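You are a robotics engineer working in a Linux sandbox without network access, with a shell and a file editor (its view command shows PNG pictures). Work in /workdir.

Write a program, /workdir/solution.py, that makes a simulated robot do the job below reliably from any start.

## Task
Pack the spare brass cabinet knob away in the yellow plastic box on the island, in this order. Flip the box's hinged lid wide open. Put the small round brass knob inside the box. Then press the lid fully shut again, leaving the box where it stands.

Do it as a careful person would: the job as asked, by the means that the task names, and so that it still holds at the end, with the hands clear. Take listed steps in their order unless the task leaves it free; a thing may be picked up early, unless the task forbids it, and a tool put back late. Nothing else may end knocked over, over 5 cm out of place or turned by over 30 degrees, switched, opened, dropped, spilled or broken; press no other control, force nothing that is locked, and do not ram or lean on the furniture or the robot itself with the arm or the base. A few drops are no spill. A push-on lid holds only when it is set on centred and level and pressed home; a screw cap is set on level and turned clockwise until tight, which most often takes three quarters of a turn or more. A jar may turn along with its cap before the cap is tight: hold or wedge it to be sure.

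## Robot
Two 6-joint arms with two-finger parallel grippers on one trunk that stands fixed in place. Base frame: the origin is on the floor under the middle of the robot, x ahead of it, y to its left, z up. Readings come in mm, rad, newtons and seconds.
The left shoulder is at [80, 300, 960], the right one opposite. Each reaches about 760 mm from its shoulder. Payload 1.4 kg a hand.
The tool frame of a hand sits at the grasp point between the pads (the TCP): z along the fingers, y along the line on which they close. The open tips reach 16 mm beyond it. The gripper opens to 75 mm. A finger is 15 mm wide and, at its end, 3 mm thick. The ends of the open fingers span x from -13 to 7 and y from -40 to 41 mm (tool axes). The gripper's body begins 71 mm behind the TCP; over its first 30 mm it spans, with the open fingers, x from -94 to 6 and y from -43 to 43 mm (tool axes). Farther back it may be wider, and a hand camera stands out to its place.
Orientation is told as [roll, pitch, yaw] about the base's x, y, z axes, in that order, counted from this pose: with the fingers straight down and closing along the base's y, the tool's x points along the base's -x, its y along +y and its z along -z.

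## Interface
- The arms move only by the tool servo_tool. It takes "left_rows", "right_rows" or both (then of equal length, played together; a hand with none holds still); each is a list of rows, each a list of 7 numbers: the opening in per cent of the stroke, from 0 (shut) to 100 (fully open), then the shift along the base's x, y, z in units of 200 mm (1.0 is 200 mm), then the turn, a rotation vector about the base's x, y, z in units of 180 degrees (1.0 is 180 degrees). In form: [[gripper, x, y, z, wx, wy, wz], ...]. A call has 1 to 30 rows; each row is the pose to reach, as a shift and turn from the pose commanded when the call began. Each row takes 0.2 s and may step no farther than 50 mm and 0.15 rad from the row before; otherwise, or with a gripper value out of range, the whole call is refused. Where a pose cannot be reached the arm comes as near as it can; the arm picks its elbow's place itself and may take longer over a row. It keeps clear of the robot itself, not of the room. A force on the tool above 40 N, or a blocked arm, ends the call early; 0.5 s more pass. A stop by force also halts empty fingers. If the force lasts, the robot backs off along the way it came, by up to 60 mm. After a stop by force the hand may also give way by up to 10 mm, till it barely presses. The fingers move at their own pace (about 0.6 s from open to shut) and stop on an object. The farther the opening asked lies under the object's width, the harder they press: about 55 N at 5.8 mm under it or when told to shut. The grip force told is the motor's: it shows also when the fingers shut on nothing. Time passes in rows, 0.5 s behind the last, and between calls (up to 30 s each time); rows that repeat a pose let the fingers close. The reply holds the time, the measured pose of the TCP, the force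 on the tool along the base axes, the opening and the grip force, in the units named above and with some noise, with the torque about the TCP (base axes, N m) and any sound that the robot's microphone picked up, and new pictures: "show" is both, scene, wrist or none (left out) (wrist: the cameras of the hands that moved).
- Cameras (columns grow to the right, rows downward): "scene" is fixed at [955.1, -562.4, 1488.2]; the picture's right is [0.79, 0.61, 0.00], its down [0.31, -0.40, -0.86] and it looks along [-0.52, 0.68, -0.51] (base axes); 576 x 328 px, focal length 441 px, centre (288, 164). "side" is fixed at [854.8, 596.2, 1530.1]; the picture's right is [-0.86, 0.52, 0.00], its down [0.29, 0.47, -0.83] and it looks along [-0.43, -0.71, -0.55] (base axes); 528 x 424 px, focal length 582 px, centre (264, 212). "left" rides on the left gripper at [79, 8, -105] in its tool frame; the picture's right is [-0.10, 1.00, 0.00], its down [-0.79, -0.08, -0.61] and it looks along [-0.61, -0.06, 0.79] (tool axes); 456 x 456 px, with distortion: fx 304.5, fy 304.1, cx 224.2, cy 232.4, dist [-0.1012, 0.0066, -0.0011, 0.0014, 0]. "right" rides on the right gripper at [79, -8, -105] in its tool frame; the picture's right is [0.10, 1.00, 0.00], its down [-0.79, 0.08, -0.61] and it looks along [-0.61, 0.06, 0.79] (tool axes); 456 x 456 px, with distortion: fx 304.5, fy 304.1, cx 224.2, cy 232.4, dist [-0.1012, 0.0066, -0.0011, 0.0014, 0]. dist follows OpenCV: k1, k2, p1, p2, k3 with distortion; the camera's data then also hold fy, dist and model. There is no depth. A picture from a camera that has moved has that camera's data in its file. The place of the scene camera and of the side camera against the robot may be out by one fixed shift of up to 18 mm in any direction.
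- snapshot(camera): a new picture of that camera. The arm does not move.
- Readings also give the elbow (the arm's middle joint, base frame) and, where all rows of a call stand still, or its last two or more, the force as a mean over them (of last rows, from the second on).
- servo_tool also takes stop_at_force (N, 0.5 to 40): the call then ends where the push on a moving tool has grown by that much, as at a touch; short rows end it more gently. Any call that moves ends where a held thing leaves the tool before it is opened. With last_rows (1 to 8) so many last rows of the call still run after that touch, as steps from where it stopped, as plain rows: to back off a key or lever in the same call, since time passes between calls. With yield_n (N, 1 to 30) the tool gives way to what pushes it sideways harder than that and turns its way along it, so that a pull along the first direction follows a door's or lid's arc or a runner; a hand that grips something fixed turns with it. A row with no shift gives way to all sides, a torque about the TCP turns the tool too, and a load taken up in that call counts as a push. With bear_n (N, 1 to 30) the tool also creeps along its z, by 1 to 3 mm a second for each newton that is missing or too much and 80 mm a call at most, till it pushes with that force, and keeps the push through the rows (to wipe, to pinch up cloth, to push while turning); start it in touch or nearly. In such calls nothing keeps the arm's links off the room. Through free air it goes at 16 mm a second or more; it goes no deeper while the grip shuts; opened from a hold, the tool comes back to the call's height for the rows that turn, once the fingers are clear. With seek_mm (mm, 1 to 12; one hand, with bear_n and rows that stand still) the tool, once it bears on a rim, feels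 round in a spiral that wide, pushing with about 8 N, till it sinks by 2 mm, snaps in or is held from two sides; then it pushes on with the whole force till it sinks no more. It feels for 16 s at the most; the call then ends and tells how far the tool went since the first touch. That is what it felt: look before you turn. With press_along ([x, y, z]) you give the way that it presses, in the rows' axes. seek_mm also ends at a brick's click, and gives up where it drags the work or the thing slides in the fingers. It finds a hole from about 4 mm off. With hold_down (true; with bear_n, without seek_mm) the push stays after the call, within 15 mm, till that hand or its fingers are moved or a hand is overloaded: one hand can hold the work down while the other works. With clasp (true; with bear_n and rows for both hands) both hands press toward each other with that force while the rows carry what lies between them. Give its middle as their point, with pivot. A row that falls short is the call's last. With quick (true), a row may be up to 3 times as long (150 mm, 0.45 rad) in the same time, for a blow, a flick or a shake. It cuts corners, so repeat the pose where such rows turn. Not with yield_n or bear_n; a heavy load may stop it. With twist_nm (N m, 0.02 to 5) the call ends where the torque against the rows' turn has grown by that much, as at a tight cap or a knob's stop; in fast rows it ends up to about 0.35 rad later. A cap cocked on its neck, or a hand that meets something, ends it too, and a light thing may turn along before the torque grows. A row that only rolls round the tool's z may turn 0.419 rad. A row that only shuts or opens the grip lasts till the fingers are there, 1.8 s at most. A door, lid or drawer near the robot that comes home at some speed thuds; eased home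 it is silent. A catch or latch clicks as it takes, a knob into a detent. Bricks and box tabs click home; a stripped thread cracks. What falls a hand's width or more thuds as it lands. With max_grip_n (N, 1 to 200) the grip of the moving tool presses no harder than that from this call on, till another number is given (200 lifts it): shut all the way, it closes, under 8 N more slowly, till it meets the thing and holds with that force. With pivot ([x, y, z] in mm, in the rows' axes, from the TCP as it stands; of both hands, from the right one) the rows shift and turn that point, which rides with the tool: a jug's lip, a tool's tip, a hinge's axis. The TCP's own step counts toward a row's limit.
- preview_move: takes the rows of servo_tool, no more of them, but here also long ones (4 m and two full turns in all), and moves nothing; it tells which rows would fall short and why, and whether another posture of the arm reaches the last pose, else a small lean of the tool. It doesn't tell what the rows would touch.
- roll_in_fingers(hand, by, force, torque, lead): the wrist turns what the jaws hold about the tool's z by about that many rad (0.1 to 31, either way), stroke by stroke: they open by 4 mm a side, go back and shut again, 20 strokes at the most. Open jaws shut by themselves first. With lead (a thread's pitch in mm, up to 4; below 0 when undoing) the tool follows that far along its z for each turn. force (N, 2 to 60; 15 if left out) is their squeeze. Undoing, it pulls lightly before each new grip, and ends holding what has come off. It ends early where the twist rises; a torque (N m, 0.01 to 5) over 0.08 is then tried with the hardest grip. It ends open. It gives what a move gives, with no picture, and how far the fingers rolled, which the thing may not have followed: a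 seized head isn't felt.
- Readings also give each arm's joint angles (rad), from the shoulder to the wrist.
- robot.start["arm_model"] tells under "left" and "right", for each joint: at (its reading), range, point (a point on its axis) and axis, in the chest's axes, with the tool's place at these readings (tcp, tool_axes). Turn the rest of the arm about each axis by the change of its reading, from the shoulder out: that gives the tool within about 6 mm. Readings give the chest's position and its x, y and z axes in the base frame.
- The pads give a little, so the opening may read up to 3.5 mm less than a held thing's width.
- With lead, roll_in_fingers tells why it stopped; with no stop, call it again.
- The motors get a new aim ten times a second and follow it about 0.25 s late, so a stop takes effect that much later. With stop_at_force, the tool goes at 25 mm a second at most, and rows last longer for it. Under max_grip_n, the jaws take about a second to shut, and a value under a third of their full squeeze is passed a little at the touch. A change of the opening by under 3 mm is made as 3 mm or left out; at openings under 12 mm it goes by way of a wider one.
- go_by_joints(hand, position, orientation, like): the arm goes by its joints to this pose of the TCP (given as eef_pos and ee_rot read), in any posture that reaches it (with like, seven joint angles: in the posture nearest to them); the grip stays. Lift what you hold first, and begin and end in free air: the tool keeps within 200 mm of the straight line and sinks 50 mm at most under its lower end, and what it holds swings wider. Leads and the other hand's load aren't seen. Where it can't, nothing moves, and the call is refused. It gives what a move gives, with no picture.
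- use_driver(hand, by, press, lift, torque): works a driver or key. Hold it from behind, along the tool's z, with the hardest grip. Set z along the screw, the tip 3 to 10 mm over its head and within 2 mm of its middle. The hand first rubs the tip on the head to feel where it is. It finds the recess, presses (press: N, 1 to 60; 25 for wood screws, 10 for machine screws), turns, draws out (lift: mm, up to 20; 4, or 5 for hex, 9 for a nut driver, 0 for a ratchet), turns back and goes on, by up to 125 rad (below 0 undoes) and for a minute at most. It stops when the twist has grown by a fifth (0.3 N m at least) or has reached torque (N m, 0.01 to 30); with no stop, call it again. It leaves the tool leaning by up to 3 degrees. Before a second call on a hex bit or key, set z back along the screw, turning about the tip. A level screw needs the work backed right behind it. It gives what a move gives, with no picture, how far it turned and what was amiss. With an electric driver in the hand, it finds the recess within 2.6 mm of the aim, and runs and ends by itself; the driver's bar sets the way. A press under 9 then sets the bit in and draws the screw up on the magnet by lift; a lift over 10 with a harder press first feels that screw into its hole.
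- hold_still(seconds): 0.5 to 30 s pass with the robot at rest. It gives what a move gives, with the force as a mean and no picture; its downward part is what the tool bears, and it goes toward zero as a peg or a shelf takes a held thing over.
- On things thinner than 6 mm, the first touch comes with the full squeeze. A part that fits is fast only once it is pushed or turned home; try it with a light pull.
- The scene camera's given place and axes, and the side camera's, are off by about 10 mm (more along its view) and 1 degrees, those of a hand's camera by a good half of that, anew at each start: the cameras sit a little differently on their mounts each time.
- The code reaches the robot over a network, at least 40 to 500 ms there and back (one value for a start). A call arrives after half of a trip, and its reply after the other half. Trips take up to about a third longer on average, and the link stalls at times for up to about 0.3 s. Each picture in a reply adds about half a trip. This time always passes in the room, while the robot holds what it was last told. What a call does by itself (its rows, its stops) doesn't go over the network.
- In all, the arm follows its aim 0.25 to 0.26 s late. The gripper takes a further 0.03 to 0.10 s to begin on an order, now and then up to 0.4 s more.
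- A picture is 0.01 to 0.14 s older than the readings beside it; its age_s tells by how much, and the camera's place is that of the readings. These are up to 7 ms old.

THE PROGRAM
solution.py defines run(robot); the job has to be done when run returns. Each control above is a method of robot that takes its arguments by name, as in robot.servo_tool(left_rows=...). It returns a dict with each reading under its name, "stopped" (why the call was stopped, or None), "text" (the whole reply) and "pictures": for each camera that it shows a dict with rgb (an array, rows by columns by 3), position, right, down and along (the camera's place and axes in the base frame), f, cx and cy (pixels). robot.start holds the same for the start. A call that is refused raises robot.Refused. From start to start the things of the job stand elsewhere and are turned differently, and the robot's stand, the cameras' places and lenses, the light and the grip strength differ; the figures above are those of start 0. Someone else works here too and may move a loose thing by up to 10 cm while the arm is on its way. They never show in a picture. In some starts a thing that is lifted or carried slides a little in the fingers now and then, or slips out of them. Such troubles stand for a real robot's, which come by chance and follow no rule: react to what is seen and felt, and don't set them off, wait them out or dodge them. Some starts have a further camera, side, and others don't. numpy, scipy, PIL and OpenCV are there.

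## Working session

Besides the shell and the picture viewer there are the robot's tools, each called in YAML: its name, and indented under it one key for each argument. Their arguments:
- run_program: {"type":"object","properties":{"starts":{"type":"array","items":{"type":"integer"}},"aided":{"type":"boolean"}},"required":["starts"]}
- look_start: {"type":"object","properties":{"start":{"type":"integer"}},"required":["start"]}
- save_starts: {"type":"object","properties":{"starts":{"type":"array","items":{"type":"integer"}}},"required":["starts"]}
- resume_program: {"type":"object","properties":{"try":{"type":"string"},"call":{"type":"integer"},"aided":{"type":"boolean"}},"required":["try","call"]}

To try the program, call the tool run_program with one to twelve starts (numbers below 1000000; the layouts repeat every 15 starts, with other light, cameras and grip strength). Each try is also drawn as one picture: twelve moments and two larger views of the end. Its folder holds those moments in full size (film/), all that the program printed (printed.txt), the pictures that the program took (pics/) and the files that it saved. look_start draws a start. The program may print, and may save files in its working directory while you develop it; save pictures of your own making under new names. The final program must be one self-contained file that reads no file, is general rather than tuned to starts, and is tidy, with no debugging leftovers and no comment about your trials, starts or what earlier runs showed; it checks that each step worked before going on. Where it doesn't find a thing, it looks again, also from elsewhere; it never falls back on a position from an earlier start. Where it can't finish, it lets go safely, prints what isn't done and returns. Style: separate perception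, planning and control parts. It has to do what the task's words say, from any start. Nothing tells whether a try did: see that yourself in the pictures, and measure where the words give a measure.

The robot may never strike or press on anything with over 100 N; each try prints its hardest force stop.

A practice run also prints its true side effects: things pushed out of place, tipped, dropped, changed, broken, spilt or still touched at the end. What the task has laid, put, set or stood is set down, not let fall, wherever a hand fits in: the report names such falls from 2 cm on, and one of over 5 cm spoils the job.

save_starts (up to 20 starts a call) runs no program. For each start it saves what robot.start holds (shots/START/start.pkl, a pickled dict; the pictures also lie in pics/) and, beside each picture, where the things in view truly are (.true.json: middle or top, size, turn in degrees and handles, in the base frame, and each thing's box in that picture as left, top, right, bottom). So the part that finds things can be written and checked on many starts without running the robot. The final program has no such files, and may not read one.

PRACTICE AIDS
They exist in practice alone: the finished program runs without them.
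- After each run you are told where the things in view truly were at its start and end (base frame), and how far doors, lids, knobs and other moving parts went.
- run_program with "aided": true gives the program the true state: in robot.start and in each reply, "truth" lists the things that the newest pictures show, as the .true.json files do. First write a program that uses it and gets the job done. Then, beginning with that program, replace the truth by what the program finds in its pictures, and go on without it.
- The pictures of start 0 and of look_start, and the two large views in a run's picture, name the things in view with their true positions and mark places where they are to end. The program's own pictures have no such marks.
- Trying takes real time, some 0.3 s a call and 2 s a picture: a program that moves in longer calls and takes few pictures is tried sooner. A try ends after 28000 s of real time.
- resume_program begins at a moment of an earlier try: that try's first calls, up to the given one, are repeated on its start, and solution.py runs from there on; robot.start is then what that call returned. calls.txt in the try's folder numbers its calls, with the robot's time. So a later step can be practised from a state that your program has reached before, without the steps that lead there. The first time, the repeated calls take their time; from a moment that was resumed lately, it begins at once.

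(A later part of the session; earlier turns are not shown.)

```bash
cd /workdir; cat src/f_job.py
```

```text
# ----------------------------------------------------------------------------------------------------------------
# The job
# ----------------------------------------------------------------------------------------------------------------

ATTEMPTS = 10


class Failed(Exception):
    """A step did not work."""


def need(value, trouble):
    """Hands on a step's result, or fails if there is none."""
    if value is None or (np.isscalar(value) and not value):
        raise Failed(trouble)
    return value


class Job:
    """What is known of the box and the knob, and the steps of the job. Each hand keeps the box's pose as it sees it."""

    def __init__(self, robot):
        self.robot, self.attempt = robot, 0
        self.hands = {name: Hand(robot, name) for name in ("left", "right")}
        self.hands["left"].partner, self.hands["right"].partner = self.hands["right"], self.hands["left"]
        self.arms = {name: hand.arm for name, hand in self.hands.items()}
        self.fixed = [name for name in ("scene", "side") if name in robot.start["pictures"]]
        self.troubles = Failed, Stopped, robot.Refused, ValueError, cv2.error
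        self.box, self.angle, self.sure_of_front, self.edge = None, 0.0, 0.0, None
        self.watched, self.home = None, None  # the box as the scene camera saw it last, and before it was first touched
        self.knob, self.inside, self.origin, self.no_knob_at = None, None, None, []
        self.packed, self.pressed, self.twists = False, False, 0
        self.poor_views = []  # places from where a hand's camera didn't show what was looked for

    # Moving

    def play(self):
        play(list(self.hands.values()))

    def obstacle(self, hand):
        return arm_balls(hand.partner.arm, hand.partner.goal, hand.partner.opening)

    def go(self, hand, q, opening=None):
        """Moves an arm through free air to a posture. A held knob goes slowly and stays over the island."""
        hand.opening = hand.opening if opening is None else opening
        q = hand.arm.well_within(need(q, "no posture gives the view"))
        if np.abs(q - hand.goal).max() > 1e-3:
            for via in plan_route(hand.arm, hand.goal, q, hand.opening, hand.box, self.angle, self.obstacle(hand),
                                  self.edge + 95 if hand.grasp else None):
                hand.swing(via, 0.6 if hand.grasp else 1)
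            self.play()
        if not hand.wrist_stopped() and (hand.adrift or norm(hand.pose.p - hand.arm.forward(hand.goal).p) > 35):
            log('REALIGN', hand.name, hand.adrift, hand.pose.p - hand.arm.forward(hand.goal).p)
            hand.realign()

    def reach(self, hand, pose, opening=None):
        """Moves an arm through free air to a pose in the box frame."""
        self.go(hand, hand.arm.solve(hand.box @ pose), opening)

    def move(self, hand, *poses, step=4.0, within=None):
        """Takes a hand straight through poses in the box frame."""
        for pose in poses:
            hand.line(hand.box @ pose, step)
        self.play()
        if within:
            hand.settle(within)

    def back_off(self, hand, by=40):
        """Takes the load off a hand and draws it back along its fingers, or straight up if they are down beside or in the box."""
        pose = hand.arm.forward(hand.goal)
        tips = hand.box.inv() @ pose @ [0, 0, 16]
        low = tips[2] < 55 and (self.angle > 1 or outside_wall(tips) > 35)
        hand.push((0, 0, 0), (0, 0, 0), 4 * hand.load.any())
        hand.line(pose.shifted([0, 0, 70] if low else [0, 0, 15] - by * pose.R[:, 2]), 7)
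        self.play()

    def rest(self, *hands):
        for hand in hands or self.hands.values():
            self.go(hand, hand.rest)

    def recover(self):
        """Gets both hands clear after a step has failed; a held knob goes back to where it was taken."""
        for hand in self.hands.values():
            for action in (self.put_back, self.put_down) if hand.grasp else ():
                with contextlib.suppress(*self.troubles):
                    action(hand)
        for action in (self.back_off, self.rest):
            for hand in self.hands.values():
                with contextlib.suppress(*self.troubles):
                    if np.abs(hand.goal - hand.rest).max() > 0.1:
                        action(hand)

    def choose(self, planner):
        """The hand for a way, and the way; the other hand gets its turn after failures."""
        ways = [(hand, planner(hand.arm, hand.box)) for hand in self.hands.values()]
        ways = sorted((pair for pair in ways if pair[1]), key=lambda pair: -pair[1].rating)
        hand, way = ways[self.attempt // 2 % len(need(ways or None, "no arm reaches the lid"))]
        log(planner.__name__, hand.name, way.rating)
        self.rest(hand.partner)
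        return hand, way

    # Looking

    def put_box(self, box):
        self.box = levelled(box)
        for hand in self.hands.values():
            hand.box = self.box

    def look(self, hand):
        pic, other = hand.look(), hand.partner
        P, r = arm_cover(other.arm, other.q, other.width)
        pic.hide(hand.box @ other.box.inv() @ P, r)
        return pic

    def overviews(self):
        """Pictures of the island: from the fixed cameras, and then, as long as more are wanted, from the hands."""
        self.rest()
        for name in self.fixed:
            pic = Picture(self.robot.snapshot(camera=name)["pictures"][name])
            for hand in self.hands.values():
                pic.hide(*arm_cover(hand.arm, hand.q, hand.width))
            yield pic
        for hand in list(self.hands.values())[::-1]:
            self.rest(hand.partner)
            for heading in (5, -25, -50):
                self.go(hand, plan_lookout(hand.arm, heading * hand.arm.side), OPEN)
                yield self.look(hand)

    def glance(self, place):
        """Has the nearer hand look toward a place from high up."""
        hand = self.hands["left" if place[1] > 0 else "right"]
        self.rest(hand.partner)
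        self.go(hand, plan_lookout(hand.arm, np.degrees(np.arctan2(*(place - hand.arm.points[0])[1::-1]))), OPEN)
        return self.look(hand)

    def weigh_front(self, pic, box):
        """Adds what a picture tells of which side is the front, and gives the box's pose the likelier way round."""
        before = self.sure_of_front * np.sign(self.box.R[:, 0] @ box.R[:, 0]) if self.box else -0.15 * box.R[0, 0]
        votes = 2.0 if self.angle > 1 else before + front_vote(pic, box)
        self.sure_of_front = min(abs(votes), 2.0)
        return box if votes >= 0 else box @ HALF_TURN

    def take_fit(self, fit):
        self.angle = WIDE if fit.angle > 1 else min(self.angle, AJAR)
        self.put_box(self.weigh_front(fit.pic, fit.pose))
        log_box('box', self.box, self.hands['left'], fit.support, fit.count, self.sure_of_front, self.angle)

    def anchor(self, pic):
        """Corrects a picture's place so that the box in it stands where it is known to be; tells whether that worked."""
        far = dict(tilt=0.015, reaches=(18, 10, 6, 4, 3)) if norm(pic.place.p - self.box.p) > FAR else {}
        fit = best_fit([fit_box(pic, self.box, self.angle, **far)])
        if fit and fit.support > 0.6:
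            pic.place = self.box @ fit.pose.inv() @ pic.place
            return True

    def find_box(self):
        """Looks for the box anywhere on the island, and then once more from the nearer hand."""
        fits = []
        for pic in self.overviews():
            fits.append(locate_box(pic, self.box))
            if fits[-1] and fits[-1].support > 0.68:
                break
        self.take_fit(need(best_fit(fits), "the box is not to be seen"))
        self.watched = levelled(fits[0].pose) if len(fits) == 1 else None
        closer = locate_box(self.glance(self.box.p), self.box)
        if closer and closer.support > 0.6:
            self.take_fit(closer)
        self.find_front()

    def take_pose(self, hand, pose):
        """Takes over the box's pose as a hand has seen it; the other hand learns of a large change."""
        hand.box = facing_like(pose, hand.box)
        if norm((hand.box.p - self.box.p)[:2]) > 20 and not hand.partner.load.any():
            self.box = hand.partner.box = levelled(hand.box)
            self.watched = None

    def seen(self, pic, found, trouble):
        """Hands on what was found in a picture, or fails and notes the view as a poor one."""
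        self.poor_views += [pic.place.p] * (found is None)
        return need(found, trouble)

    def see_box(self, hand, near=False):
        """Fits the box anew in a picture of this hand's camera. A poor fit from close by leaves the last one standing."""
        pic = self.look(hand)
        fit = fit_box(pic, hand.box, self.angle, **(dict(tilt=0.02, yaw=0.04) if near else {}))
        if not near and not (fit and fit.support > 0.72):
            fit = best_fit([fit, search_box(pic, self.angle)])
        log_fit(hand, fit)
        if plausible(fit) or not (near and (self.attempt > 2 or (fit and fit.support > 0.3))):
            self.take_pose(hand, self.seen(pic, best_fit([fit]), "the box is not where it was").pose)
        return pic

    def view(self, hand, work, targets, opening, steep=0.45):
        """Takes a hand's camera to where it sees points of the box frame, in a posture near that of its work."""
        self.go(hand, plan_view(hand.arm, hand.box @ work, opening, hand.box, self.angle, self.obstacle(hand),
                                targets, steep, self.poor_views), opening)

    def see_lid(self, hand, work, target):
        """Looks from the front whether the lid is shut, ajar or wide open."""
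        self.view(hand, work, target, OPEN)
        pic = self.look(hand)
        fit = self.seen(pic, locate_box(pic, hand.box), "the box is not where it was")
        log_fit(hand, fit)
        self.take_pose(hand, fit.pose)
        gap = lid_gap(pic, hand.box)
        log('lid', np.degrees(fit.angle), gap, H=hand)
        self.angle = WIDE if fit.angle > 1 else min(self.angle, AJAR) if gap is None else gap
        return fit

    def find_front(self):
        """Looks at the box's long sides from close by, until it is clear which of them has the catch."""
        for box in (self.box, self.box @ HALF_TURN):
            for hand in sorted(self.hands.values(), key=lambda hand: norm(box @ [200, 0, 0] - hand.arm.points[0])):
                way = self.sure_of_front < 0.6 and plan_opening(hand.arm, box)
                if way:
                    self.rest(hand.partner)
                    self.view(hand, hand.box.inv() @ box @ way.poses[0], hand.box.inv() @ box @ FRONT, OPEN)
                    self.put_box(self.weigh_front(self.see_box(hand), hand.box))
                    log_box('front', self.box, hand, self.sure_of_front)

    def check_front(self, hand, pic):
        if self.weigh_front(pic, hand.box) is not hand.box:
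            self.put_box(hand.box @ HALF_TURN)
            raise Failed("the catch is on the box's other side")

    def look_inside(self):
        """Looks steeply into the open box for the knob, with one hand after the other."""
        for hand in sorted(self.hands.values(), key=lambda hand: norm(self.box.p - hand.arm.points[0])):
            picking = plan_picking(hand.arm, self.box, np.zeros(3), WIDE)
            if picking:
                self.rest(hand.partner)
                self.view(hand, picking.poses[0], [0, 0, 10], OPEN, steep=0.8)
                place = knob_in_box(self.see_box(hand), hand.box)
                if place is not None:
                    return place

    def find_knob(self):
        """Looks for the knob on the island and in the box, and tells whether it is found."""
        self.knob = self.inside = None
        for k, pic in enumerate(self.overviews()):
            self.anchor(pic)
            self.knob = knob_on_island(pic, self.box, self.angle, ruled_out=self.no_knob_at)
            if self.knob is None and k == len(self.fixed) - 1 and self.angle > 1:
                self.inside = self.look_inside()
            if self.knob is not None or self.inside is not None:
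                return True
        self.no_knob_at = []

    def see_knob(self, hand):
        """Places the knob anew from a picture of this hand's camera, and tells how far that is from where it was thought."""
        pic, expected = self.look(hand), self.knob
        beside_box = outside_wall(hand.box.inv() @ expected) < 80
        fit = beside_box and best_fit([fit_box(pic, hand.box, self.angle, tilt=0.02, yaw=0.04)])
        if fit and fit.support > 0.72:
            self.take_pose(hand, fit.pose)
        self.knob = knob_on_island(pic, fit.pose if fit else hand.box, self.angle, expected)
        self.no_knob_at += [expected] * (self.knob is None)
        return norm(self.seen(pic, self.knob, "the knob is not where it was") - expected)

    def knob_place(self):
        """The knob's place in the box frame."""
        return self.inside if self.knob is None else (self.box.inv() @ self.knob) * [1, 1, 0]

    # The steps

    def get_ready(self):
        """Raises both hands, and finds how their cameras sit and where the island begins."""
        for hand in self.hands.values():
            hand.line(hand.pose.shifted([-20, 0, 50]), 25).line(hand.arm.forward(hand.rest), 30)
        self.play()
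        pics = [hand.look() for hand in self.hands.values()]
        for hand, pic in zip(self.hands.values(), pics):
            hand.camera = find_mount(pic, hand.arm.side, hand.width)
            pic.place, pic.hidden = hand.pose @ hand.camera, gripper_mask(pic, hand.camera, hand.width)
        self.edge = find_edge(pics)
        log('edges', self.edge)

    def slide_box(self, goal):
        """Takes the shut box lightly between both hands, slides it to a pose and looks where it has got to."""
        move, self.home = self.box.inv() @ goal, self.home or self.watched
        ways = need(plan_sliding(self.arms, self.box, move), "the arms don't reach round the box")
        pairs = list(zip(self.hands.values(), ways))
        self.rest()
        for hand, way in pairs:
            self.view(hand, way.poses[0], [0, 0, 40], OPEN)
            self.see_box(hand)
            self.reach(hand, way.poses[0], 0)
            self.move(hand, way.poses[1], step=10, within=2)
        for hand, way in pairs:
            hand.point, squeeze = way.point, 6 * unit(way.places[2] - way.places[1])
            hand.line(hand.box @ way.poses[2], 4).push(squeeze, (0, 0, 0), 4)
            for part in between(Pose(), move, 4, 0.04):
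                pose = hand.box @ holding(way.poses[2].R, way.point, part @ way.places[2])
                hand.step(hand.arm.solve(pose), np.r_[hand.box.R @ part.R @ squeeze, 0, 0, 0])
        for _ in range(3):
            self.play()
            tips = np.array([hand.pose @ way.point for hand, way in pairs]) * [1, 1, 0]
            lags = np.array([hand.box @ way.places[3] for hand, way in pairs]) * [1, 1, 0] - tips
< truncated lines 301-367 >
        self.move(hand, pry.pose([9, 0, 4]), within=2)
        self.see_seam(hand)
        if self.angle > 0:
            return None
        hand.point, wanted, trim = pry.corner, np.array([0, side * aside, 0.6]), np.array([0, 0, 1.4])
        for slack in np.linspace(0, 1, 7):
            self.move(hand, pry.pose(wanted + trim + [2.5, 0, 0]), within=0.7)
            hand.line(hand.box @ pry.pose(wanted + trim), 2).push([-3.5, 0, 0], (0, 0, 0), 3)
            self.play()
            fit = fit_box(self.look(hand), hand.box, tilt=0.02, yaw=0.04)
            miss = fit.pose.inv() @ hand.pose @ pry.corner - pry.seat - wanted if fit and fit.support > 0.45 else np.zeros(3)
            log('  miss', miss * [1, pry.side, 1], pry.dips[-1], pry.yaws[-1], H=hand)
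            if abs(miss[1]) < 1.4 + slack and -0.6 - slack < miss[2] < 3 + slack:
                return pry
            trim -= 0.6 * np.clip(miss, -4, 4) * [0, 1, 1]
            hand.push((0, 0, 0), (0, 0, 0), 2)

    def twist_pry(self, front, back, pry, backstop):
        """Squeezes the box between the hands, harder each time, and twists the fingertip up under the lip, all in one call."""
        push, self.twists = min(20 + 3.5 * self.twists, 28), self.twists + 1
        first = front.box.inv() @ front.arm.forward(front.goal) @ pry.corner - pry.seat
        front.push(push * np.array([-1, -backstop.skew, -0.19]), (0, 0, 0), 6)
        back.push(*backstop.load(push - 2, 10), 6).wait(13)
        for dip in np.linspace(pry.dips[-1], pry.dips[0], 13)[1:]:
            front.step(front.arm.solve(front.box @ pry.pose(first - [0, 0, np.interp(dip, [-10, 10], [1, 0])], dip)))
        front.wait(1).push([-3, 0, 0], (0, 0, 0), 6)
        back.push(*backstop.load(1.5, 8), 6)
        self.play()

    def unlatch(self):
        """One hand holds the box from behind while the other pries the lid off its catch."""
        ways = need(plan_unlatching(self.arms, self.box) or None, "the arms don't reach the catch")
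        ways = [way for way in ways if way[0] > ways[0][0] - 1]
        _, name, pry, backstop = ways[self.attempt // 2 % len(ways)]
        log('unlatch', name, pry.side, pry.tilts[3], pry.yaws[3], backstop.opening)
        front = self.hands[name]
        back = front.partner
        self.rest(front)
        self.view(back, backstop.pose, [-20, 0, 45], 30)
        self.check_front(back, self.see_box(back))
        backstop = need(plan_backstop(back.arm, back.box, pry, front.arm)[1], "the arm doesn't reach behind the box")
        self.hold_box(back, backstop)
        front.box = self.box
        self.view(front, pry.pose(), FRONT, OPEN)
        self.check_front(front, self.see_box(front))
        for aside in (0, -0.7, 0.7):
            landed, before = self.land_pry(front, pry.side, aside), front.box
            if landed:
                pry = landed
                self.twist_pry(front, back, pry, backstop)
            front.push((0, 0, 0), (0, 0, 0), 2).line(front.arm.forward(front.goal).shifted(front.box.R @ [20, 0, 8]), 4)
            self.play()
            self.reach(front, pry.pose([32, 0, 4], dip=pry.dips[-1] - 8))
            need(self.see_seam(front), "the seam can't be seen")
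            log('pried', self.twists, self.angle, np.degrees(rotvec(before.R.T @ front.box.R)[2]), H=front)
            if self.angle or abs(rotvec(before.R.T @ front.box.R)[2]) > np.radians(3.5):  # a box that has turned is held anew
                break
        back.opening += 6
        back.push((0, 0, 0), (0, 0, 0), 4).line(back.box @ backstop.pose.shifted(backstop.AWAY * 1.5), 5)
        self.play()
        self.rest(back)
        need(self.angle > 0, "the catch holds")

    def swing_open(self):
        """Lifts the unlatched lid over its dead point."""
        hand, way = self.choose(plan_opening)
        self.see_lid(hand, way.poses[0], [45, 0, 45])
        if self.angle == AJAR:
            way = need(plan_opening(hand.arm, hand.box), "the arm doesn't reach the lip")
            self.reach(hand, way.poses[0])
            hand.settle(2)
            self.see_box(hand, near=True)
            self.move(hand, *way.poses[:6], step=3)
            log('  lifted', H=hand)
            self.move(hand, *way.poses[6:], step=10)
            log('  swung', H=hand)
            self.angle = WIDE
            self.back_off(hand, 90)
            fit = self.see_lid(hand, way.poses[0], [-30, 0, 70])
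            if fit.angle < np.radians(92):
                raise Failed("the lid is not wide open")

    def open_lid(self):
        if self.attempt and self.angle == 0:
            self.ready_box()
        if self.is_shut() if self.attempt else self.angle == 0:
            self.unlatch()
        self.swing_open()
        need(self.angle == WIDE, "the lid is still latched")

    def come_down(self, hand, way, into_box):
        self.reach(hand, way.poses[0])
        if into_box:
            self.see_box(hand, near=True)
        self.move(hand, *way.poses[:-1], step=7, within=2)
        self.move(hand, way.poses[-1], step=7)

    def close_in(self, hand, picking):
        """Brings the fingers down round the knob on the island, guided by the hand's camera; gives the way taken."""
        self.view(hand, picking.poses[0], hand.box.inv() @ self.knob, KNOB_GAP)
        self.see_knob(hand)
        for _ in range(3):
            box = levelled(hand.box, self.knob[2])
            picking = need(plan_picking(hand.arm, box, box.inv() @ self.knob, self.angle), "the arm doesn't reach the knob")
            self.go(hand, hand.arm.solve(box @ picking.poses[0]))
            if self.see_knob(hand) < 15:
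                break
        for above, within, far in ((18, 6, 30), (0, 3, 15)):
            for slack in np.linspace(0, 3, 6):
                hand.line(holding(box.R @ picking.poses[0].R, picking.point, self.knob + [0, 0, above]), 7)
                self.play()
                hand.settle(2)
                hidden = hidden_by_box(hand.box.inv() @ hand.pose @ hand.camera.p, hand.box.inv() @ self.knob, self.angle)
                if not hidden and self.see_knob(hand) > far:
                    raise Failed("the knob has moved")
                log('  at knob', hand.pose @ picking.point - self.knob, H=hand)
                if norm(hand.pose @ picking.point - self.knob - [0, 0, above]) < within + slack:
                    break
        return picking

    def grip(self, hand):
        """Shuts the fingers on the knob. If they have met its flared head instead of its foot, they take it a little higher."""
        hand.wait(5, opening=0)
        self.play()
        log('  grip', hand.width, H=hand)
        if 19.5 < hand.width < 29.5:
            hand.wait(3, opening=KNOB_GAP).line(hand.arm.forward(hand.goal).shifted([0, 0, 4]), 2).wait(5, opening=0)
            self.play()
            log('  regrip', hand.width, H=hand)
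        if not 8 < hand.width < 36:
            hand.wait(3, opening=KNOB_GAP)
            self.play()
            raise Failed("the fingers missed the knob")

    def pick_knob(self, hand, picking):
        """Takes the knob by its foot and lifts it."""
        self.rest(hand.partner)
        self.view(hand, picking.poses[0], [-20, 0, 50], KNOB_GAP)
        self.see_box(hand)
        if self.inside is None:
            picking = self.close_in(hand, picking)
        else:
            self.come_down(hand, picking, True)
        self.knob, self.inside, self.packed = None, None, False
        self.grip(hand)
        self.origin, hand.grasp = hand.pose @ picking.point, picking
        hand.line(hand.arm.forward(hand.goal).shifted(hand.box.R @ (picking.places[0] - picking.places[-1])), 10)
        self.play()

    def set_down(self, hand, spots):
        """Carries the knob to the best of these spots of the box frame and lets go of it there."""
        grasp, into_box = need(hand.grasp, "the knob has slipped out"), outside_wall(spots[0]) < 0
        way = need(plan_placing(hand.arm, hand.box, grasp, spots, self.angle), "the arm doesn't reach the place")
        log('place', way.rating)
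        self.come_down(hand, way, into_box)
        log('  down', hand.width, H=hand)
        need(hand.grasp, "the knob has slipped out")
        hand.wait(4, opening=max(hand.width + 14, 35))
        hand.grasp, self.packed, self.knob = None, into_box, None if into_box else hand.box @ way.places[-1]
        self.play()
        self.move(hand, way.poses[0], step=10)

    def put_back(self, hand):
        self.set_down(hand, hand.box.inv() @ self.origin[None])

    def put_down(self, hand):
        """Lowers a knob that is still held onto whatever is under it, and lets go."""
        if hand.grasp:
            above = (hand.pose @ hand.grasp.point)[2] - self.origin[2]
            with contextlib.suppress(Stopped):
                hand.line(hand.pose.shifted([0, 0, -above]), 5).play(stop_at_force=12)
            hand.wait(4, opening=KNOB_GAP).grasp = None
            self.play()

    def ready_knob(self, awkward=False):
        """Finds the knob, and sets it elsewhere if it is awkward to take it from where it lies into the open box."""
        if self.knob is None and self.inside is None:
            need(self.find_knob(), "the knob is not to be seen")
        if self.inside is not None:
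            return
        pic = self.glance(self.knob)
        anchored, seen = self.anchor(pic), knob_on_island(pic, self.box, self.angle, self.knob, self.no_knob_at)
        if seen is not None:
            seen = on_level(pic, pic.pixels(pic.place.inv() @ seen), TABLE_Z)
            self.knob = seen if anchored or norm(seen - self.knob) > 50 else self.knob
        log('  closer', self.knob, seen, anchored)
        direct = -np.inf if awkward else plan_packing(self.arms, self.box, self.knob_place())[0]
        if direct < 1:
            rating, name, picking, placing = plan_relay(self.arms, self.box, self.knob_place(), self.angle, self.edge)
            log('relay', direct, rating, name)
            if rating > direct + 0.3:
                hand, spot = self.hands[name], self.box @ placing.places[-1]
                self.pick_knob(hand, picking)
                self.set_down(hand, hand.box.inv() @ np.r_[spot[:2], self.origin[2]][None])
                self.see_knob(hand)

    def pack_knob(self):
        """Sets the knob on the open box's floor. One that has fallen in is set down anew, if the fingers fit round it."""
        if self.packed and not (self.find_knob() and self.inside is None):
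            return
        if self.angle < 1:
            self.ready_knob(awkward=self.attempt > 3)
            self.open_lid()
        self.ready_knob()
        plans = [plan_packing({name: arm}, self.box, self.knob_place()) for name, arm in self.arms.items()]
        worse, better = sorted(plans, key=lambda plan: plan[0])
        _, name, picking, _ = worse if self.attempt in (3, 7) and worse[0] > 0.5 else better
        if self.inside is not None and (not name or self.attempt > 7):
            return
        if self.inside is None and (not name or self.attempt == 4):
            if plan_relay(self.arms, self.box, self.knob_place(), AJAR, self.edge)[1]:
                self.tip_lid()
            else:
                self.no_knob_at, self.knob = self.no_knob_at + [self.knob], None
            raise Failed("the knob can't be taken while the lid is open")
        hand = self.hands[name]
        log('pack', name, picking.rating)
        self.pick_knob(hand, picking)
        self.set_down(hand, FLOOR_SPOTS)
        if knob_in_box(self.look(hand), hand.box) is None:
            need(self.look_inside(), "the knob is not to be seen in the box")

    def tip_lid(self):
        """Draws the open lid over its dead point, from where it sinks onto its catch."""
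        hand, way = self.choose(plan_closing)
        self.view(hand, way.poses[0], [-65, 0, 80], OPEN)
        self.see_box(hand)
        way = need(plan_closing(hand.arm, hand.box), "the arm doesn't reach behind the lid")
        self.reach(hand, way.poses[0], 0)
        self.heard_click()
        self.move(hand, *way.poses[1:], step=7)
        log('  tipped', H=hand)
        self.back_off(hand, 60)

    def heard_click(self):
        """Whether there has been a click since this was last asked."""
        heard = any(hand.clicked for hand in self.hands.values())
        for hand in self.hands.values():
            hand.clicked = False
        return heard

    def press_lid(self):
        """Presses the lid's front down, harder each time, until the catch has clicked."""
        hand, way = self.choose(plan_pressing)
        self.see_lid(hand, way.poses[0], [20, 0, 50])
        need(self.angle < 1, "the lid has stayed open")
        way = need(plan_pressing(hand.arm, hand.box), "the arm doesn't reach the lid's front")
        self.reach(hand, way.poses[0], 0)
        self.move(hand, way.poses[1].shifted([0, 0, 3]))
        hand.point, self.angle, self.pressed = way.point, AJAR, True
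        for force in (12, 17, 22, 27, 32, 36):
            hand.push([0, 0, -force], (0, 0, 0), 8).wait(3).push((0, 0, 0), (0, 0, 0), 6)
            self.play()
            log('  press', force, np.array(hand.reply[hand.name + '_wrist_force']), H=hand)
            if self.heard_click():
                self.angle = 0.0
                break
        self.move(hand, way.poses[0], step=8)

    def is_shut(self):
        hand, way = self.choose(plan_opening)
        self.see_lid(hand, way.poses[0], [45, 0, 45])
        return self.angle == 0

    def shut_lid(self):
        if self.angle == WIDE:
            self.tip_lid()
        if not (self.pressed and self.is_shut()):
            self.press_lid()
            need(self.is_shut(), "the lid is not latched")
        self.rest()

    def keep_trying(self, step):
        """Runs a step until it works, getting clear and looking afresh after each failure."""
        self.poor_views = []
        for self.attempt in range(ATTEMPTS):
            try:
                if self.attempt and self.box:
                    self.find_box()
                step()
                return True
            except self.troubles as trouble:
                print(f"{step.__name__}: {trouble}")
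                log('  failed', H=self.hands['left'])
                self.recover()
        return False


def run(robot):
    job = Job(robot)
    steps = [(job.get_ready, "raising the hands"), (job.find_box, "finding the box"), (job.ready_box, "reaching the box"),
             (job.ready_knob, "finding the knob"), (job.open_lid, "opening the lid"), (job.pack_knob, "putting the knob in"),
             (job.shut_lid, "shutting the lid"), (job.restore_box, "leaving the box in its place")]
    for k, (step, _) in enumerate(steps):
        if not job.keep_trying(step):
            print("Not done:", ", ".join(words for _, words in steps[k:]))
            return
        log('==', step.__name__, job.hands['left'].reply['t'])
    print("Done: the knob is in the box and the lid is latched.")
```

```bash
cd /workdir; sed -n 298,370p src/f_job.py; cat dev/x5.py; cat dev/full.py; cat dev/xl3.py
```

```text
            self.play()
            tips = np.array([hand.pose @ way.point for hand, way in pairs]) * [1, 1, 0]
            lags = np.array([hand.box @ way.places[3] for hand, way in pairs]) * [1, 1, 0] - tips
            across = unit(tips[0] - tips[1])
            log('   lags', *(lags - np.outer([0.5, -0.5], across) * ((lags[0] - lags[1]) @ across)), H=hand)
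            for hand, lag in zip(self.hands.values(), lags - np.outer([0.5, -0.5], across) * ((lags[0] - lags[1]) @ across)):
                hand.line(hand.arm.forward(hand.goal).shifted(np.clip(0.8 * lag, -12, 12)), 3)
        self.play()
        for hand, way in pairs:
            hand.swing(hand.arm.solve(hand.box @ way.poses[3])).push((0, 0, 0), (0, 0, 0), 4)
            hand.line(hand.box @ way.poses[4], 4).line(hand.box @ way.poses[5], 12)
        self.play()
        log('slid', move.p, np.degrees(rotvec(move.R)[2]), [(round(float(w.rating), 1), w.places[2]) for _, w in pairs], H=hand)
        self.put_box(goal)
        self.find_box()

    def ready_box(self):
        """Turns the box a little, or draws it nearer, if the arms can't work its lid where it stands."""
        now = ease(self.arms, self.box)
        log('  ease', now)
        if now < (0.2 if self.attempt < 2 else 0.5):
            need(self.knob is not None or self.find_knob(), "the knob is not to be seen")
            goal = plan_stand(self.arms, self.box, self.knob, self.edge)
            if goal or now < -1:
                self.slide_box(need(goal, "the arms don't reach the lid"))
                need(ease(self.arms, self.box) > 0.2, "the box hasn't come within reach")

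    def way_home(self):
        """The next slide, in the box frame, toward where the box stood; None if it is about there, or if that isn't known."""
        if self.home and self.watched:
            now = facing_like(self.watched, self.box)
            move = now.inv() @ facing_like(self.home, now)
            log('  off', move.p, np.degrees(rotvec(move.R)[2]))
            if norm(move.p) > 20 or norm(rotvec(move.R)) > np.radians(8):
                return between(Pose(), move, 90, 0.75)[0]

    def restore_box(self):
        """Slides the box back to where it stood, if the work has shifted it."""
        if not self.attempt:
            self.find_box()
        move = self.way_home()
        if move:
            self.slide_box(self.box @ move)
            need(not self.way_home(), "the box is not back in its place")
        self.rest()

    def hold_box(self, hand, backstop):
        """Sets the jaws on the box's back edge and presses the box onto the table."""
        self.home = self.home or self.watched
        self.reach(hand, backstop.pose.shifted(backstop.AWAY), backstop.opening)
        self.move(hand, backstop.pose.shifted([-5, 0, 6]), within=1.5)
        hand.point = backstop.wall
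        hand.line(hand.box @ backstop.pose.shifted([1, 0, 4]), 2).line(hand.box @ backstop.pose.shifted([1.5, 0, -1]), 2)
        hand.push(*backstop.load(1.5, 8), 5)
        self.play()
        log('pinned', hand.box.inv() @ hand.pose @ hand.point - backstop.pose @ hand.point, H=hand)

    def see_seam(self, hand):
        """Looks from close by whether the lid has come off its catch, and tells whether that is now known."""
        gap = lid_gap(self.see_box(hand, near=True), hand.box)
        log('  gap', gap, H=hand)
        self.angle = max(self.angle, gap or 0.0)
        return self.angle > 0 or gap is not None

    def land_pry(self, hand, side, aside):
        """Sets the fingertip's corner against a latched lid just over the seam, checked by the camera; gives the pry."""
        pry = need(plan_pry(hand.arm, hand.box, side)[1], "the arm doesn't reach the catch")
        self.reach(hand, pry.pose([18, 0, 8]))
        self.see_seam(hand)
        pry = plan_pry(hand.arm, hand.box, side)[1] or pry
        self.move(hand, pry.pose([9, 0, 4]), within=2)
        self.see_seam(hand)
        if self.angle > 0:
QUIET=0
def twist_pry(self, front, back, pry, backstop):
    push=20
    first = front.box.inv() @ front.arm.forward(front.goal) @ pry.corner - pry.seat
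    def show(tag):
        self.play()
        fit=fit_box(self.look(front),front.box,tilt=0.02,yaw=0.04)
        c=fit.pose.inv()@front.pose@pry.corner-pry.seat
        log(tag,'corner',c,'%.2f'%fit.support,'read',front.box.inv()@front.pose@pry.corner-pry.seat,'Ff',front.box.R.T@wrench(front),'Fb',back.box.R.T@wrench(back),'back',back.box.inv()@back.pose@back.point-backstop.pose@back.point,'rot',np.degrees(rotvec((front.box.inv()@front.pose).R@(front.box.inv()@front.arm.forward(front.goal)).R.T)),H=front)
    show('landed')
    front.push(push * np.array([-1, -backstop.skew, -0.19]), (0, 0, 0), 6)
    back.push(*backstop.load(push - 2, 10), 6)
    show('loaded')
    for k,dip in enumerate(np.linspace(pry.dips[-1], pry.dips[0], 13)[1:]):
        front.step(front.arm.solve(front.box @ pry.pose(first - [0, 0, np.interp(dip, [-10, 10], [1, 0])], dip)))
        if k%2: show('dip %d'%dip)
    front.wait(1).push([-3, 0, 0], (0, 0, 0), 6)
    back.push(*backstop.load(1.5, 8), 6)
    show('end')
    raise KeyboardInterrupt
Job.twist_pry=twist_pry
_run=run
def run(robot):
    try: _run(robot)
    except KeyboardInterrupt: pass
def print(*a):
    t=' '.join(map(str,a))
    if t.startswith(('landed','loaded','dip','end ','  miss','unlatch')): _print(t)


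np.set_printoptions(suppress=True,precision=1,linewidth=200)
def things(r):
    t=r.get('truth') or []
    if isinstance(t,dict): t=t['things']
    return {x['name']:x for x in t}
def tbox(r):
    b=things(r)['lunch box'];return Pose(turn([0,0,np.radians(b['yaw']-90)]),b['centre'][:2]+[890.])
B0=[];K0=[];VERBOSE=0
def tr(r):
    T=things(r);o=''
    if 'lunch box' in T:
        b=T['lunch box'];v=np.array(b['centre']+[b['yaw']],float)
        if not B0: B0.append(v)
        d=v-B0[0];o+=f" |box {d[0]:.0f},{d[1]:.0f},{d[2]:.0f} {(d[3]+180)%360-180:.0f}d"+(f" t{b['tilt']}" if b['tilt'] else '')
    if 'brass cabinet knob' in T:
        k=T['brass cabinet knob'];v=np.array(k['centre']+[k['tilt']],float)
        if not K0 or norm(v-K0[-1])>1.5: K0.append(v);o+=' knob %d,%d,%d t%d'%tuple(v)
    if 'lunch box lid' in T: o+=f" lid {T['lunch box lid']['now']}"
    return o
def extra(r): return [ln[:90] for ln in r['text'].split('\n') if ln and not ln.startswith(('stop','left_','right_','chest','t:','left joints','right joints'))]
def wrench(H):
    qc=H.arm.solve(H.command);pose,P,A=H.arm.chain(H.q);J=np.cross(A,pose@H.point-P)/1000
    tau=STIFFNESS*(qc-H.q);w=1/(STIFFNESS*FRICTION)
    return np.linalg.lstsq(J*w[:,None],tau*w,rcond=None)[0]
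def lead(h): return round(norm(h.command.p-h.pose.p))
def lid_now(H): return things(H.reply)['lunch box lid']['now']
def log(*a,H=None):
    print(*[round(float(x),2) if isinstance(x,(float,np.floating)) else x for x in a],*([tr(H.reply),*extra(H.reply)] if H else []))
def log_fit(h,F):
    if F is None: print('  NO FIT',h.name);return
    d=h.box.inv()@F.pose
    if F.support<0.62 or VERBOSE: print('  fit',h.name[0],'%.2f'%F.support,F.count,d.p,np.degrees(rotvec(d.R)),'%.1f'%np.degrees(F.angle))
def preview(*hands):
    rows={h.name+'_rows':[[float(np.clip(o/0.75,0,100)),*((p.p-h.command.p)/200).tolist(),*(rotvec(p.R@h.command.R.T)/np.pi).tolist()] for p,o in h.rows[:30]] for h in hands}
    t=hands[0].robot.preview_move(**rows)['text']
    if not t.startswith('every row'): print('  PV',t[:250].replace('\n',' '))
def log_box(tag,b,h,*a):
    try:
        t=tbox(h.reply);e=t.inv()@b;log(tag,(b.p-t.p)[:2],np.degrees(rotvec(e.R)[2]),*a)
    except KeyError: log(tag,b.p,*a)
_print=print
def print(*a):
    """dev: the long log goes to a file, the short one to the reply"""
    t=' '.join(map(str,a));open('log.txt','a').write(t+'\n')
    if QUIET and (t.startswith(('T ','  ','box','plan_','pinned','edges','place','pack ','lid','== get','== find','== ready','unlatch ','front','==','edges')) and not t.startswith('  failed')): return
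    _print(t[:150])
QUIET=1
def log_short(r,n,moving):
    for l in r['text'].split('\n'):
        if 'out of reach' in l: print('SHORT',r['t'],n,[h.name for h in moving],l[:5],l[52:])
_log_short=log_short
def log_short(r,n,moving):
    _log_short(r,n,moving)
    with open('trace.txt','a') as f:
        for h in moving:
            c=h.rows[min(n,len(h.rows))-1][0];end=len(h.rows)<=n
            qc=h.arm.solve(c)
            f.write(f"{r['t']:.1f} {h.name[0]} n{n} cmd-pose {c.p-h.pose.p} "+(f"goal-pose {h.arm.forward(h.goal).p-h.pose.p} " if end else '')+f"qc-q {np.round((qc-h.q)*1000).astype(int)} F {np.array(r[h.name+'_wrist_force'])} q {np.round(h.q,2).tolist()} {tr(r)}\n")
```

```bash
cd /workdir; cat src/e_ctl.py; grep -n "class Pry" -A75 src/d_plan.py
```

```text
# ----------------------------------------------------------------------------------------------------------------
# Control: turns goals and wanted forces into rows for the robot
# ----------------------------------------------------------------------------------------------------------------

class Stopped(Exception):
    """The robot ended a move early."""


def between(a, b, step, angle):
    """Poses on the straight way from a to b, without a."""
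    w = rotvec(b.R @ a.R.T)
    n = int(max(1, np.ceil(norm(b.p - a.p) / step), np.ceil(norm(w) / angle)))
    return [Pose(turn(w * k / n) @ a.R, a.p + (b.p - a.p) * k / n) for k in range(1, n + 1)]


class Hand:
    """One arm. Its soft joints are sent beyond their goal by what friction and the wanted push hold them back."""

    def __init__(self, robot, name):
        self.robot, self.name, self.arm = robot, name, Arm(robot.start, name)
        self.camera, self.opening, self.rows = mount(self.arm.side), 75.0, []
        self.point, self.box = np.zeros(3), Pose(p=(0, 0, -TABLE_Z))
        self.grasp, self.clicked, self.partner = None, False, None
        self.rest = self.arm.solve(Pose(aim(12 * self.arm.side, 15), [335, 355 * self.arm.side, 1030]))
        self.read(robot.start)
        self.restart(adrift=False)

    def read(self, reply):
        self.reply, self.q = reply, np.array(reply[self.name + "_joint angles"])[JOINTS]
        self.pose = Pose(Rot.from_euler("xyz", reply[self.name + "_ee_rot"]).as_matrix() @ DOWN, reply[self.name + "_eef_pos"])
        self.width = reply[self.name + "_gripper_width"]
        self.grasp = self.grasp if self.width > 6 else None
        self.clicked |= "heard: click" in reply["text"]

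    def restart(self, adrift):
        """Takes the arm's present place as its goal."""
        self.adrift = adrift
        self.command, self.goal, self.lead, self.load, self.rows = self.pose, self.q, np.zeros(6), np.zeros(6), []

    def realign(self):
        """After a stop the robot's command is known only roughly; a move by the joints in free air sets it anew."""
        pose = self.arm.forward(self.goal)
        self.read(self.robot.go_by_joints(hand=self.name, position=pose.p.tolist(), like=self.reply[self.name + "_joint angles"],
                                          orientation=Rot.from_matrix(pose.R @ DOWN).as_euler("xyz").tolist()))
        self.command, self.lead, self.adrift = pose, np.zeros(6), False
        if norm(self.pose.p - pose.p) > 25:
            self.restart(adrift=True)
            raise Stopped("the arm doesn't follow")

    def wrist_stopped(self):
        """Whether the wrist has met its stop short of its goal. If so, plans keep away from there from now on."""
        stopped = self.q[3] > 1.1 and self.goal[3] - self.q[3] > 0.04
        self.arm.wrist_loss += stopped * max(self.arm.highest(self.q)[3] - self.q[3], 0.02)
        return stopped

    def step(self, q=None, load=None, opening=None):
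        """Queues one row."""
        if q is not None and np.isfinite(q).all():
            q = self.arm.within(q)
            self.lead, self.goal = np.clip(self.lead + 6 * (q - self.goal), -FRICTION, FRICTION), q
        self.load = self.load if load is None else load
        self.opening = self.opening if opening is None else opening
        sent = self.goal + self.lead + self.arm.give(self.goal, self.load[:3], self.point, self.load[3:])
        pose = self.arm.forward(self.arm.within(sent, 0.005))
        self.rows += [(p, self.opening) for p in between(self.rows[-1][0] if self.rows else self.command, pose, 45, 0.14)]
        return self

    def wait(self, rows, opening=None):
        for _ in range(rows):
            self.step(opening=opening)
        return self

    def line(self, pose, step=15.0):
        for between_pose in between(self.arm.forward(self.goal), pose, step, step / 150):
            self.step(self.arm.solve(between_pose))
        return self

    def swing(self, q, pace=1.0):
        """Queues a straight line in the joints that eases in and out."""
        first = self.goal
        n = int(max(norm(self.arm.forward(q).p - self.arm.forward(first).p) / 28, np.abs(q - first).max() / 0.085) / pace) + 2
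        for k in range(1, n + 1):
            self.step(first + (q - first) * (1 - np.cos(np.pi * k / n)) / 2)
        return self

    def push(self, force, torque, rows):
        """Queues a steady change to this load, given in the box frame."""
        for load in np.linspace(self.load, np.r_[self.box.R @ force, self.box.R @ torque], rows + 1)[1:]:
            self.step(load=load)
        return self

    def relative(self, rows):
        """Queued rows as the robot takes them."""
        return [[float(np.clip(opening / 0.75, 0, 100)), *((pose.p - self.command.p) / 200).tolist(),
                 *(rotvec(pose.R @ self.command.R.T) / np.pi).tolist()] for pose, opening in rows]

    def play(self, **options):
        play((self, self.partner), **options)

    def settle(self, within=1.0, tries=3):
        """Trims the command in free air until the arm reads its goal."""
        for _ in range(tries):
            goal = self.arm.forward(self.goal)
            if norm(goal.p - self.pose.p) < within and norm(rotvec(goal.R @ self.pose.R.T)) < 0.012:
                break
            if self.wrist_stopped():
                raise Stopped("the wrist is at its stop")
            miss, first = self.goal - self.q, self.lead
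            held = self.lead + miss
            sticking = (np.abs(miss) > 0.0015) & (held * np.sign(miss) < 0.7 * FRICTION)
            lead = np.where(sticking, 0.9 * FRICTION * np.sign(miss), held)
            for self.lead in np.linspace(first, np.clip(lead, -0.04, 0.04), 4)[1:]:
                self.step()
            self.play()

    def look(self):
        """A picture from this hand's camera, placed by the calibrated mount."""
        pic = Picture(self.robot.snapshot(camera=self.name)["pictures"][self.name])
        pic.place, pic.hidden = self.pose @ self.camera, gripper_mask(pic, self.camera, self.width)
        return pic


def play(hands, **options):
    """Runs the queued rows of both hands together. A call that a row ended by falling a little short is taken up again."""
    robot = hands[0].robot
    while any(hand.rows for hand in hands):
        moving = [hand for hand in hands if hand.rows]
        n = min(max(len(hand.rows) for hand in moving), 30)
        parts = {hand: (hand.rows + hand.rows[-1:] * n)[:n] for hand in moving}
        try:
            reply = robot.servo_tool(**{hand.name + "_rows": hand.relative(part) for hand, part in parts.items()}, **options)
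            for hand in hands:
                hand.read(reply)
            short = re.search(r"out of reach.*?row (\d+).*?short by ([\d.]+) mm", reply["text"])
            log_short(reply, n, moving)
            if reply["stopped"] or (short and float(short[2]) > 5):
                raise Stopped(reply["stopped"] or short[0])
        except (Stopped, robot.Refused):
            for hand in hands:
                hand.restart(adrift=True)
            raise
        played = int(short[1]) if short else n
        for hand, part in parts.items():
            hand.command, hand.rows, hand.adrift = part[played - 1][0], hand.rows[played:], hand.adrift or bool(short)
89:class Pry:
90-    """A corner of the lower fingertip stands on the base's rim beside the lip; a twist raises its face under the lip."""
91-    LEVER, TILT, YAW = 6.5, 57.0, 13.0
92-    DIPS = np.array([-34.0, -22, -12, -3, 4, 9, 13, 17, 21])
93-
94-    def __init__(self, side):
95-        self.side, self.dips, self.tilts, self.yaws = side, self.DIPS, self.TILT + 0 * self.DIPS, self.YAW + 0 * self.DIPS
96-        self.corner = np.array([6.5, side * OPEN / 2, 16])
97-        self.seat = np.array([HALF_DEPTH - 1, side * (LIP_END + self.LEVER), SEAM_Z + 0.4])
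98-
99-    def axes(self, dip, tilt, yaw):
100-        return about([self.side, 0, 0], dip) @ aim(180 + self.side * yaw, tilt, -90 * self.side)
101-
102-    def pose(self, offset=(0, 0, 0), dip=None):
103-        """The tool in the box frame, its fingertip sloping down toward the lip by dip degrees; at first by the most."""
104-        dip = self.dips[-1] if dip is None else dip
105-        R = self.axes(dip, np.interp(dip, self.dips, self.tilts), np.interp(dip, self.dips, self.yaws))
106-        return holding(R, self.corner, self.seat + offset)
107-
108-
109-class Backstop:
110-    """The jaws straddle the box's back edge: one fingertip stands behind the wall, the other presses on the top."""
111-    AWAY = np.array([-12.0, 0, 16])
112-
113-    def __init__(self, pose, opening, wall, top, skew):
114-        self.pose, self.opening, self.wall, self.top, self.skew = pose, opening, wall, top, skew
115-
116-    def load(self, push, press):
117-        """Force and torque about the lower fingertip, in the box frame."""
118-        down = np.array([0, 0, -press])
119-        return down + [push, push * self.skew, 0], np.cross(apply(self.pose.R, self.top - self.wall), down)
120-
121-
122-def plan_pry(arm, box, side):
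123-    """A rating and the pry of an arm at one end of the lip. At each dip the fingers lie as well as they can reach."""
124-    pry, (palm, radii) = Pry(side), palm_balls(arm.side)
125-    tilts, yaws = grid(np.arange(45.0, 76, 1.5), np.arange(5.5, 30, 1.5))
126-    poses = holding(pry.axes(pry.dips[:, None], tilts, yaws), pry.corner, pry.seat)
127-    room = least_room(arm, box, poses, poses.shifted([12, 0, 4])) - np.interp(pry.dips, [-12, 4], [0.03, 0.06])[:, None]
128-    fits = (room > 0) & (((poses @ palm)[..., 2] - radii).min(-1) > BOARDS + 6)
129-    cost = np.where(fits, (tilts - pry.TILT) ** 2 + (yaws - pry.YAW) ** 2 * np.where(yaws < pry.YAW, 3, 1), np.inf)
130-    n = np.cumprod(fits.any(1)).sum()
131-    if n < 5:
132-        return -np.inf, None
133-    pry.dips, pry.tilts, pry.yaws = pry.dips[:n], tilts[cost.argmin(1)][:n], yaws[cost.argmin(1)][:n]
134-    return 0.7 - np.minimum(np.sqrt(cost.min(1)), 30) @ [0.01, 0.03, 0.06, 0.03, 0.01, 0.005, 0.005, 0.004, 0.003], pry
135-
136-
137-def straddles(R, opening):
138-    """Lays jaws with these axes on the box's back edge. Gives the poses of those that fit, and both touching points."""
139-    each, fingers = np.arange(len(R)), finger_points(opening, np.arange(0, 49, 4)).reshape(-1, 2, 3)
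140-    upper, lower = (np.moveaxis(fingers[:, (sign * R[:, 2, 1] < 0).astype(int)], 0, 1) for sign in (1, -1))
141-    U, L = (F @ np.swapaxes(R, 1, 2) for F in (upper, lower))
142-    on_top = U[..., 2].argmin(1)
143-    rise = TOP - U[each, on_top, 2]
144-    z = L[..., 2] + rise[:, None]
145-    heights, insets = np.array(BASE_PROFILE + LID_PROFILE).T
146-    depth = np.where(z < TOP, L[..., 0] + HALF_DEPTH - np.interp(z, heights, insets), -999)
147-    on_wall = depth.argmax(1)
148-    poses = Pose(R, np.c_[-depth[each, on_wall], -L[each, on_wall, 1], rise])
149-    wall, top = lower[each, on_wall], upper[each, on_top]
150-    x, height = (apply(R, top) + poses.p)[:, 0], z[each, on_wall]
151-    fit = (x > -52) & (x < -36) & (height < 58) & (z.min(1) > BOARDS + 10)
152-    return poses[fit], wall[fit], top[fit]
153-
154-
155-def plan_backstop(arm, box, pry, prying_arm):
156-    """The best way for an arm to hold the box from behind against the pry: a rating and the backstop."""
157-    q = prying_arm.solve(box @ pry.pose(dip=-5))
158-    other = [arm_balls(prying_arm, a, OPEN) for a in (q, q + prying_arm.give(q, box.R @ [-18, 0, -4], pry.corner))]
159-    toward = np.degrees(np.arctan2(*(box.p - arm.points[0])[1::-1]))
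160-    R = box.R.T @ aim(*grid(toward + np.arange(-90, 91, 6), np.arange(35, 81, 5), np.arange(-180, 180, 10)))
161-    R = R[(np.abs(R[:, 2, 1]) > 0.3) & (R[:, 2, 1] * R[:, 0, 1] > 0) & (R[:, 0, 2] > -0.2)]
162-    palm, radii = palm_balls(arm.side)
163-    best = -np.inf, None
164-    for opening in (28.0, 36.0, 44.0, 54.0):
```

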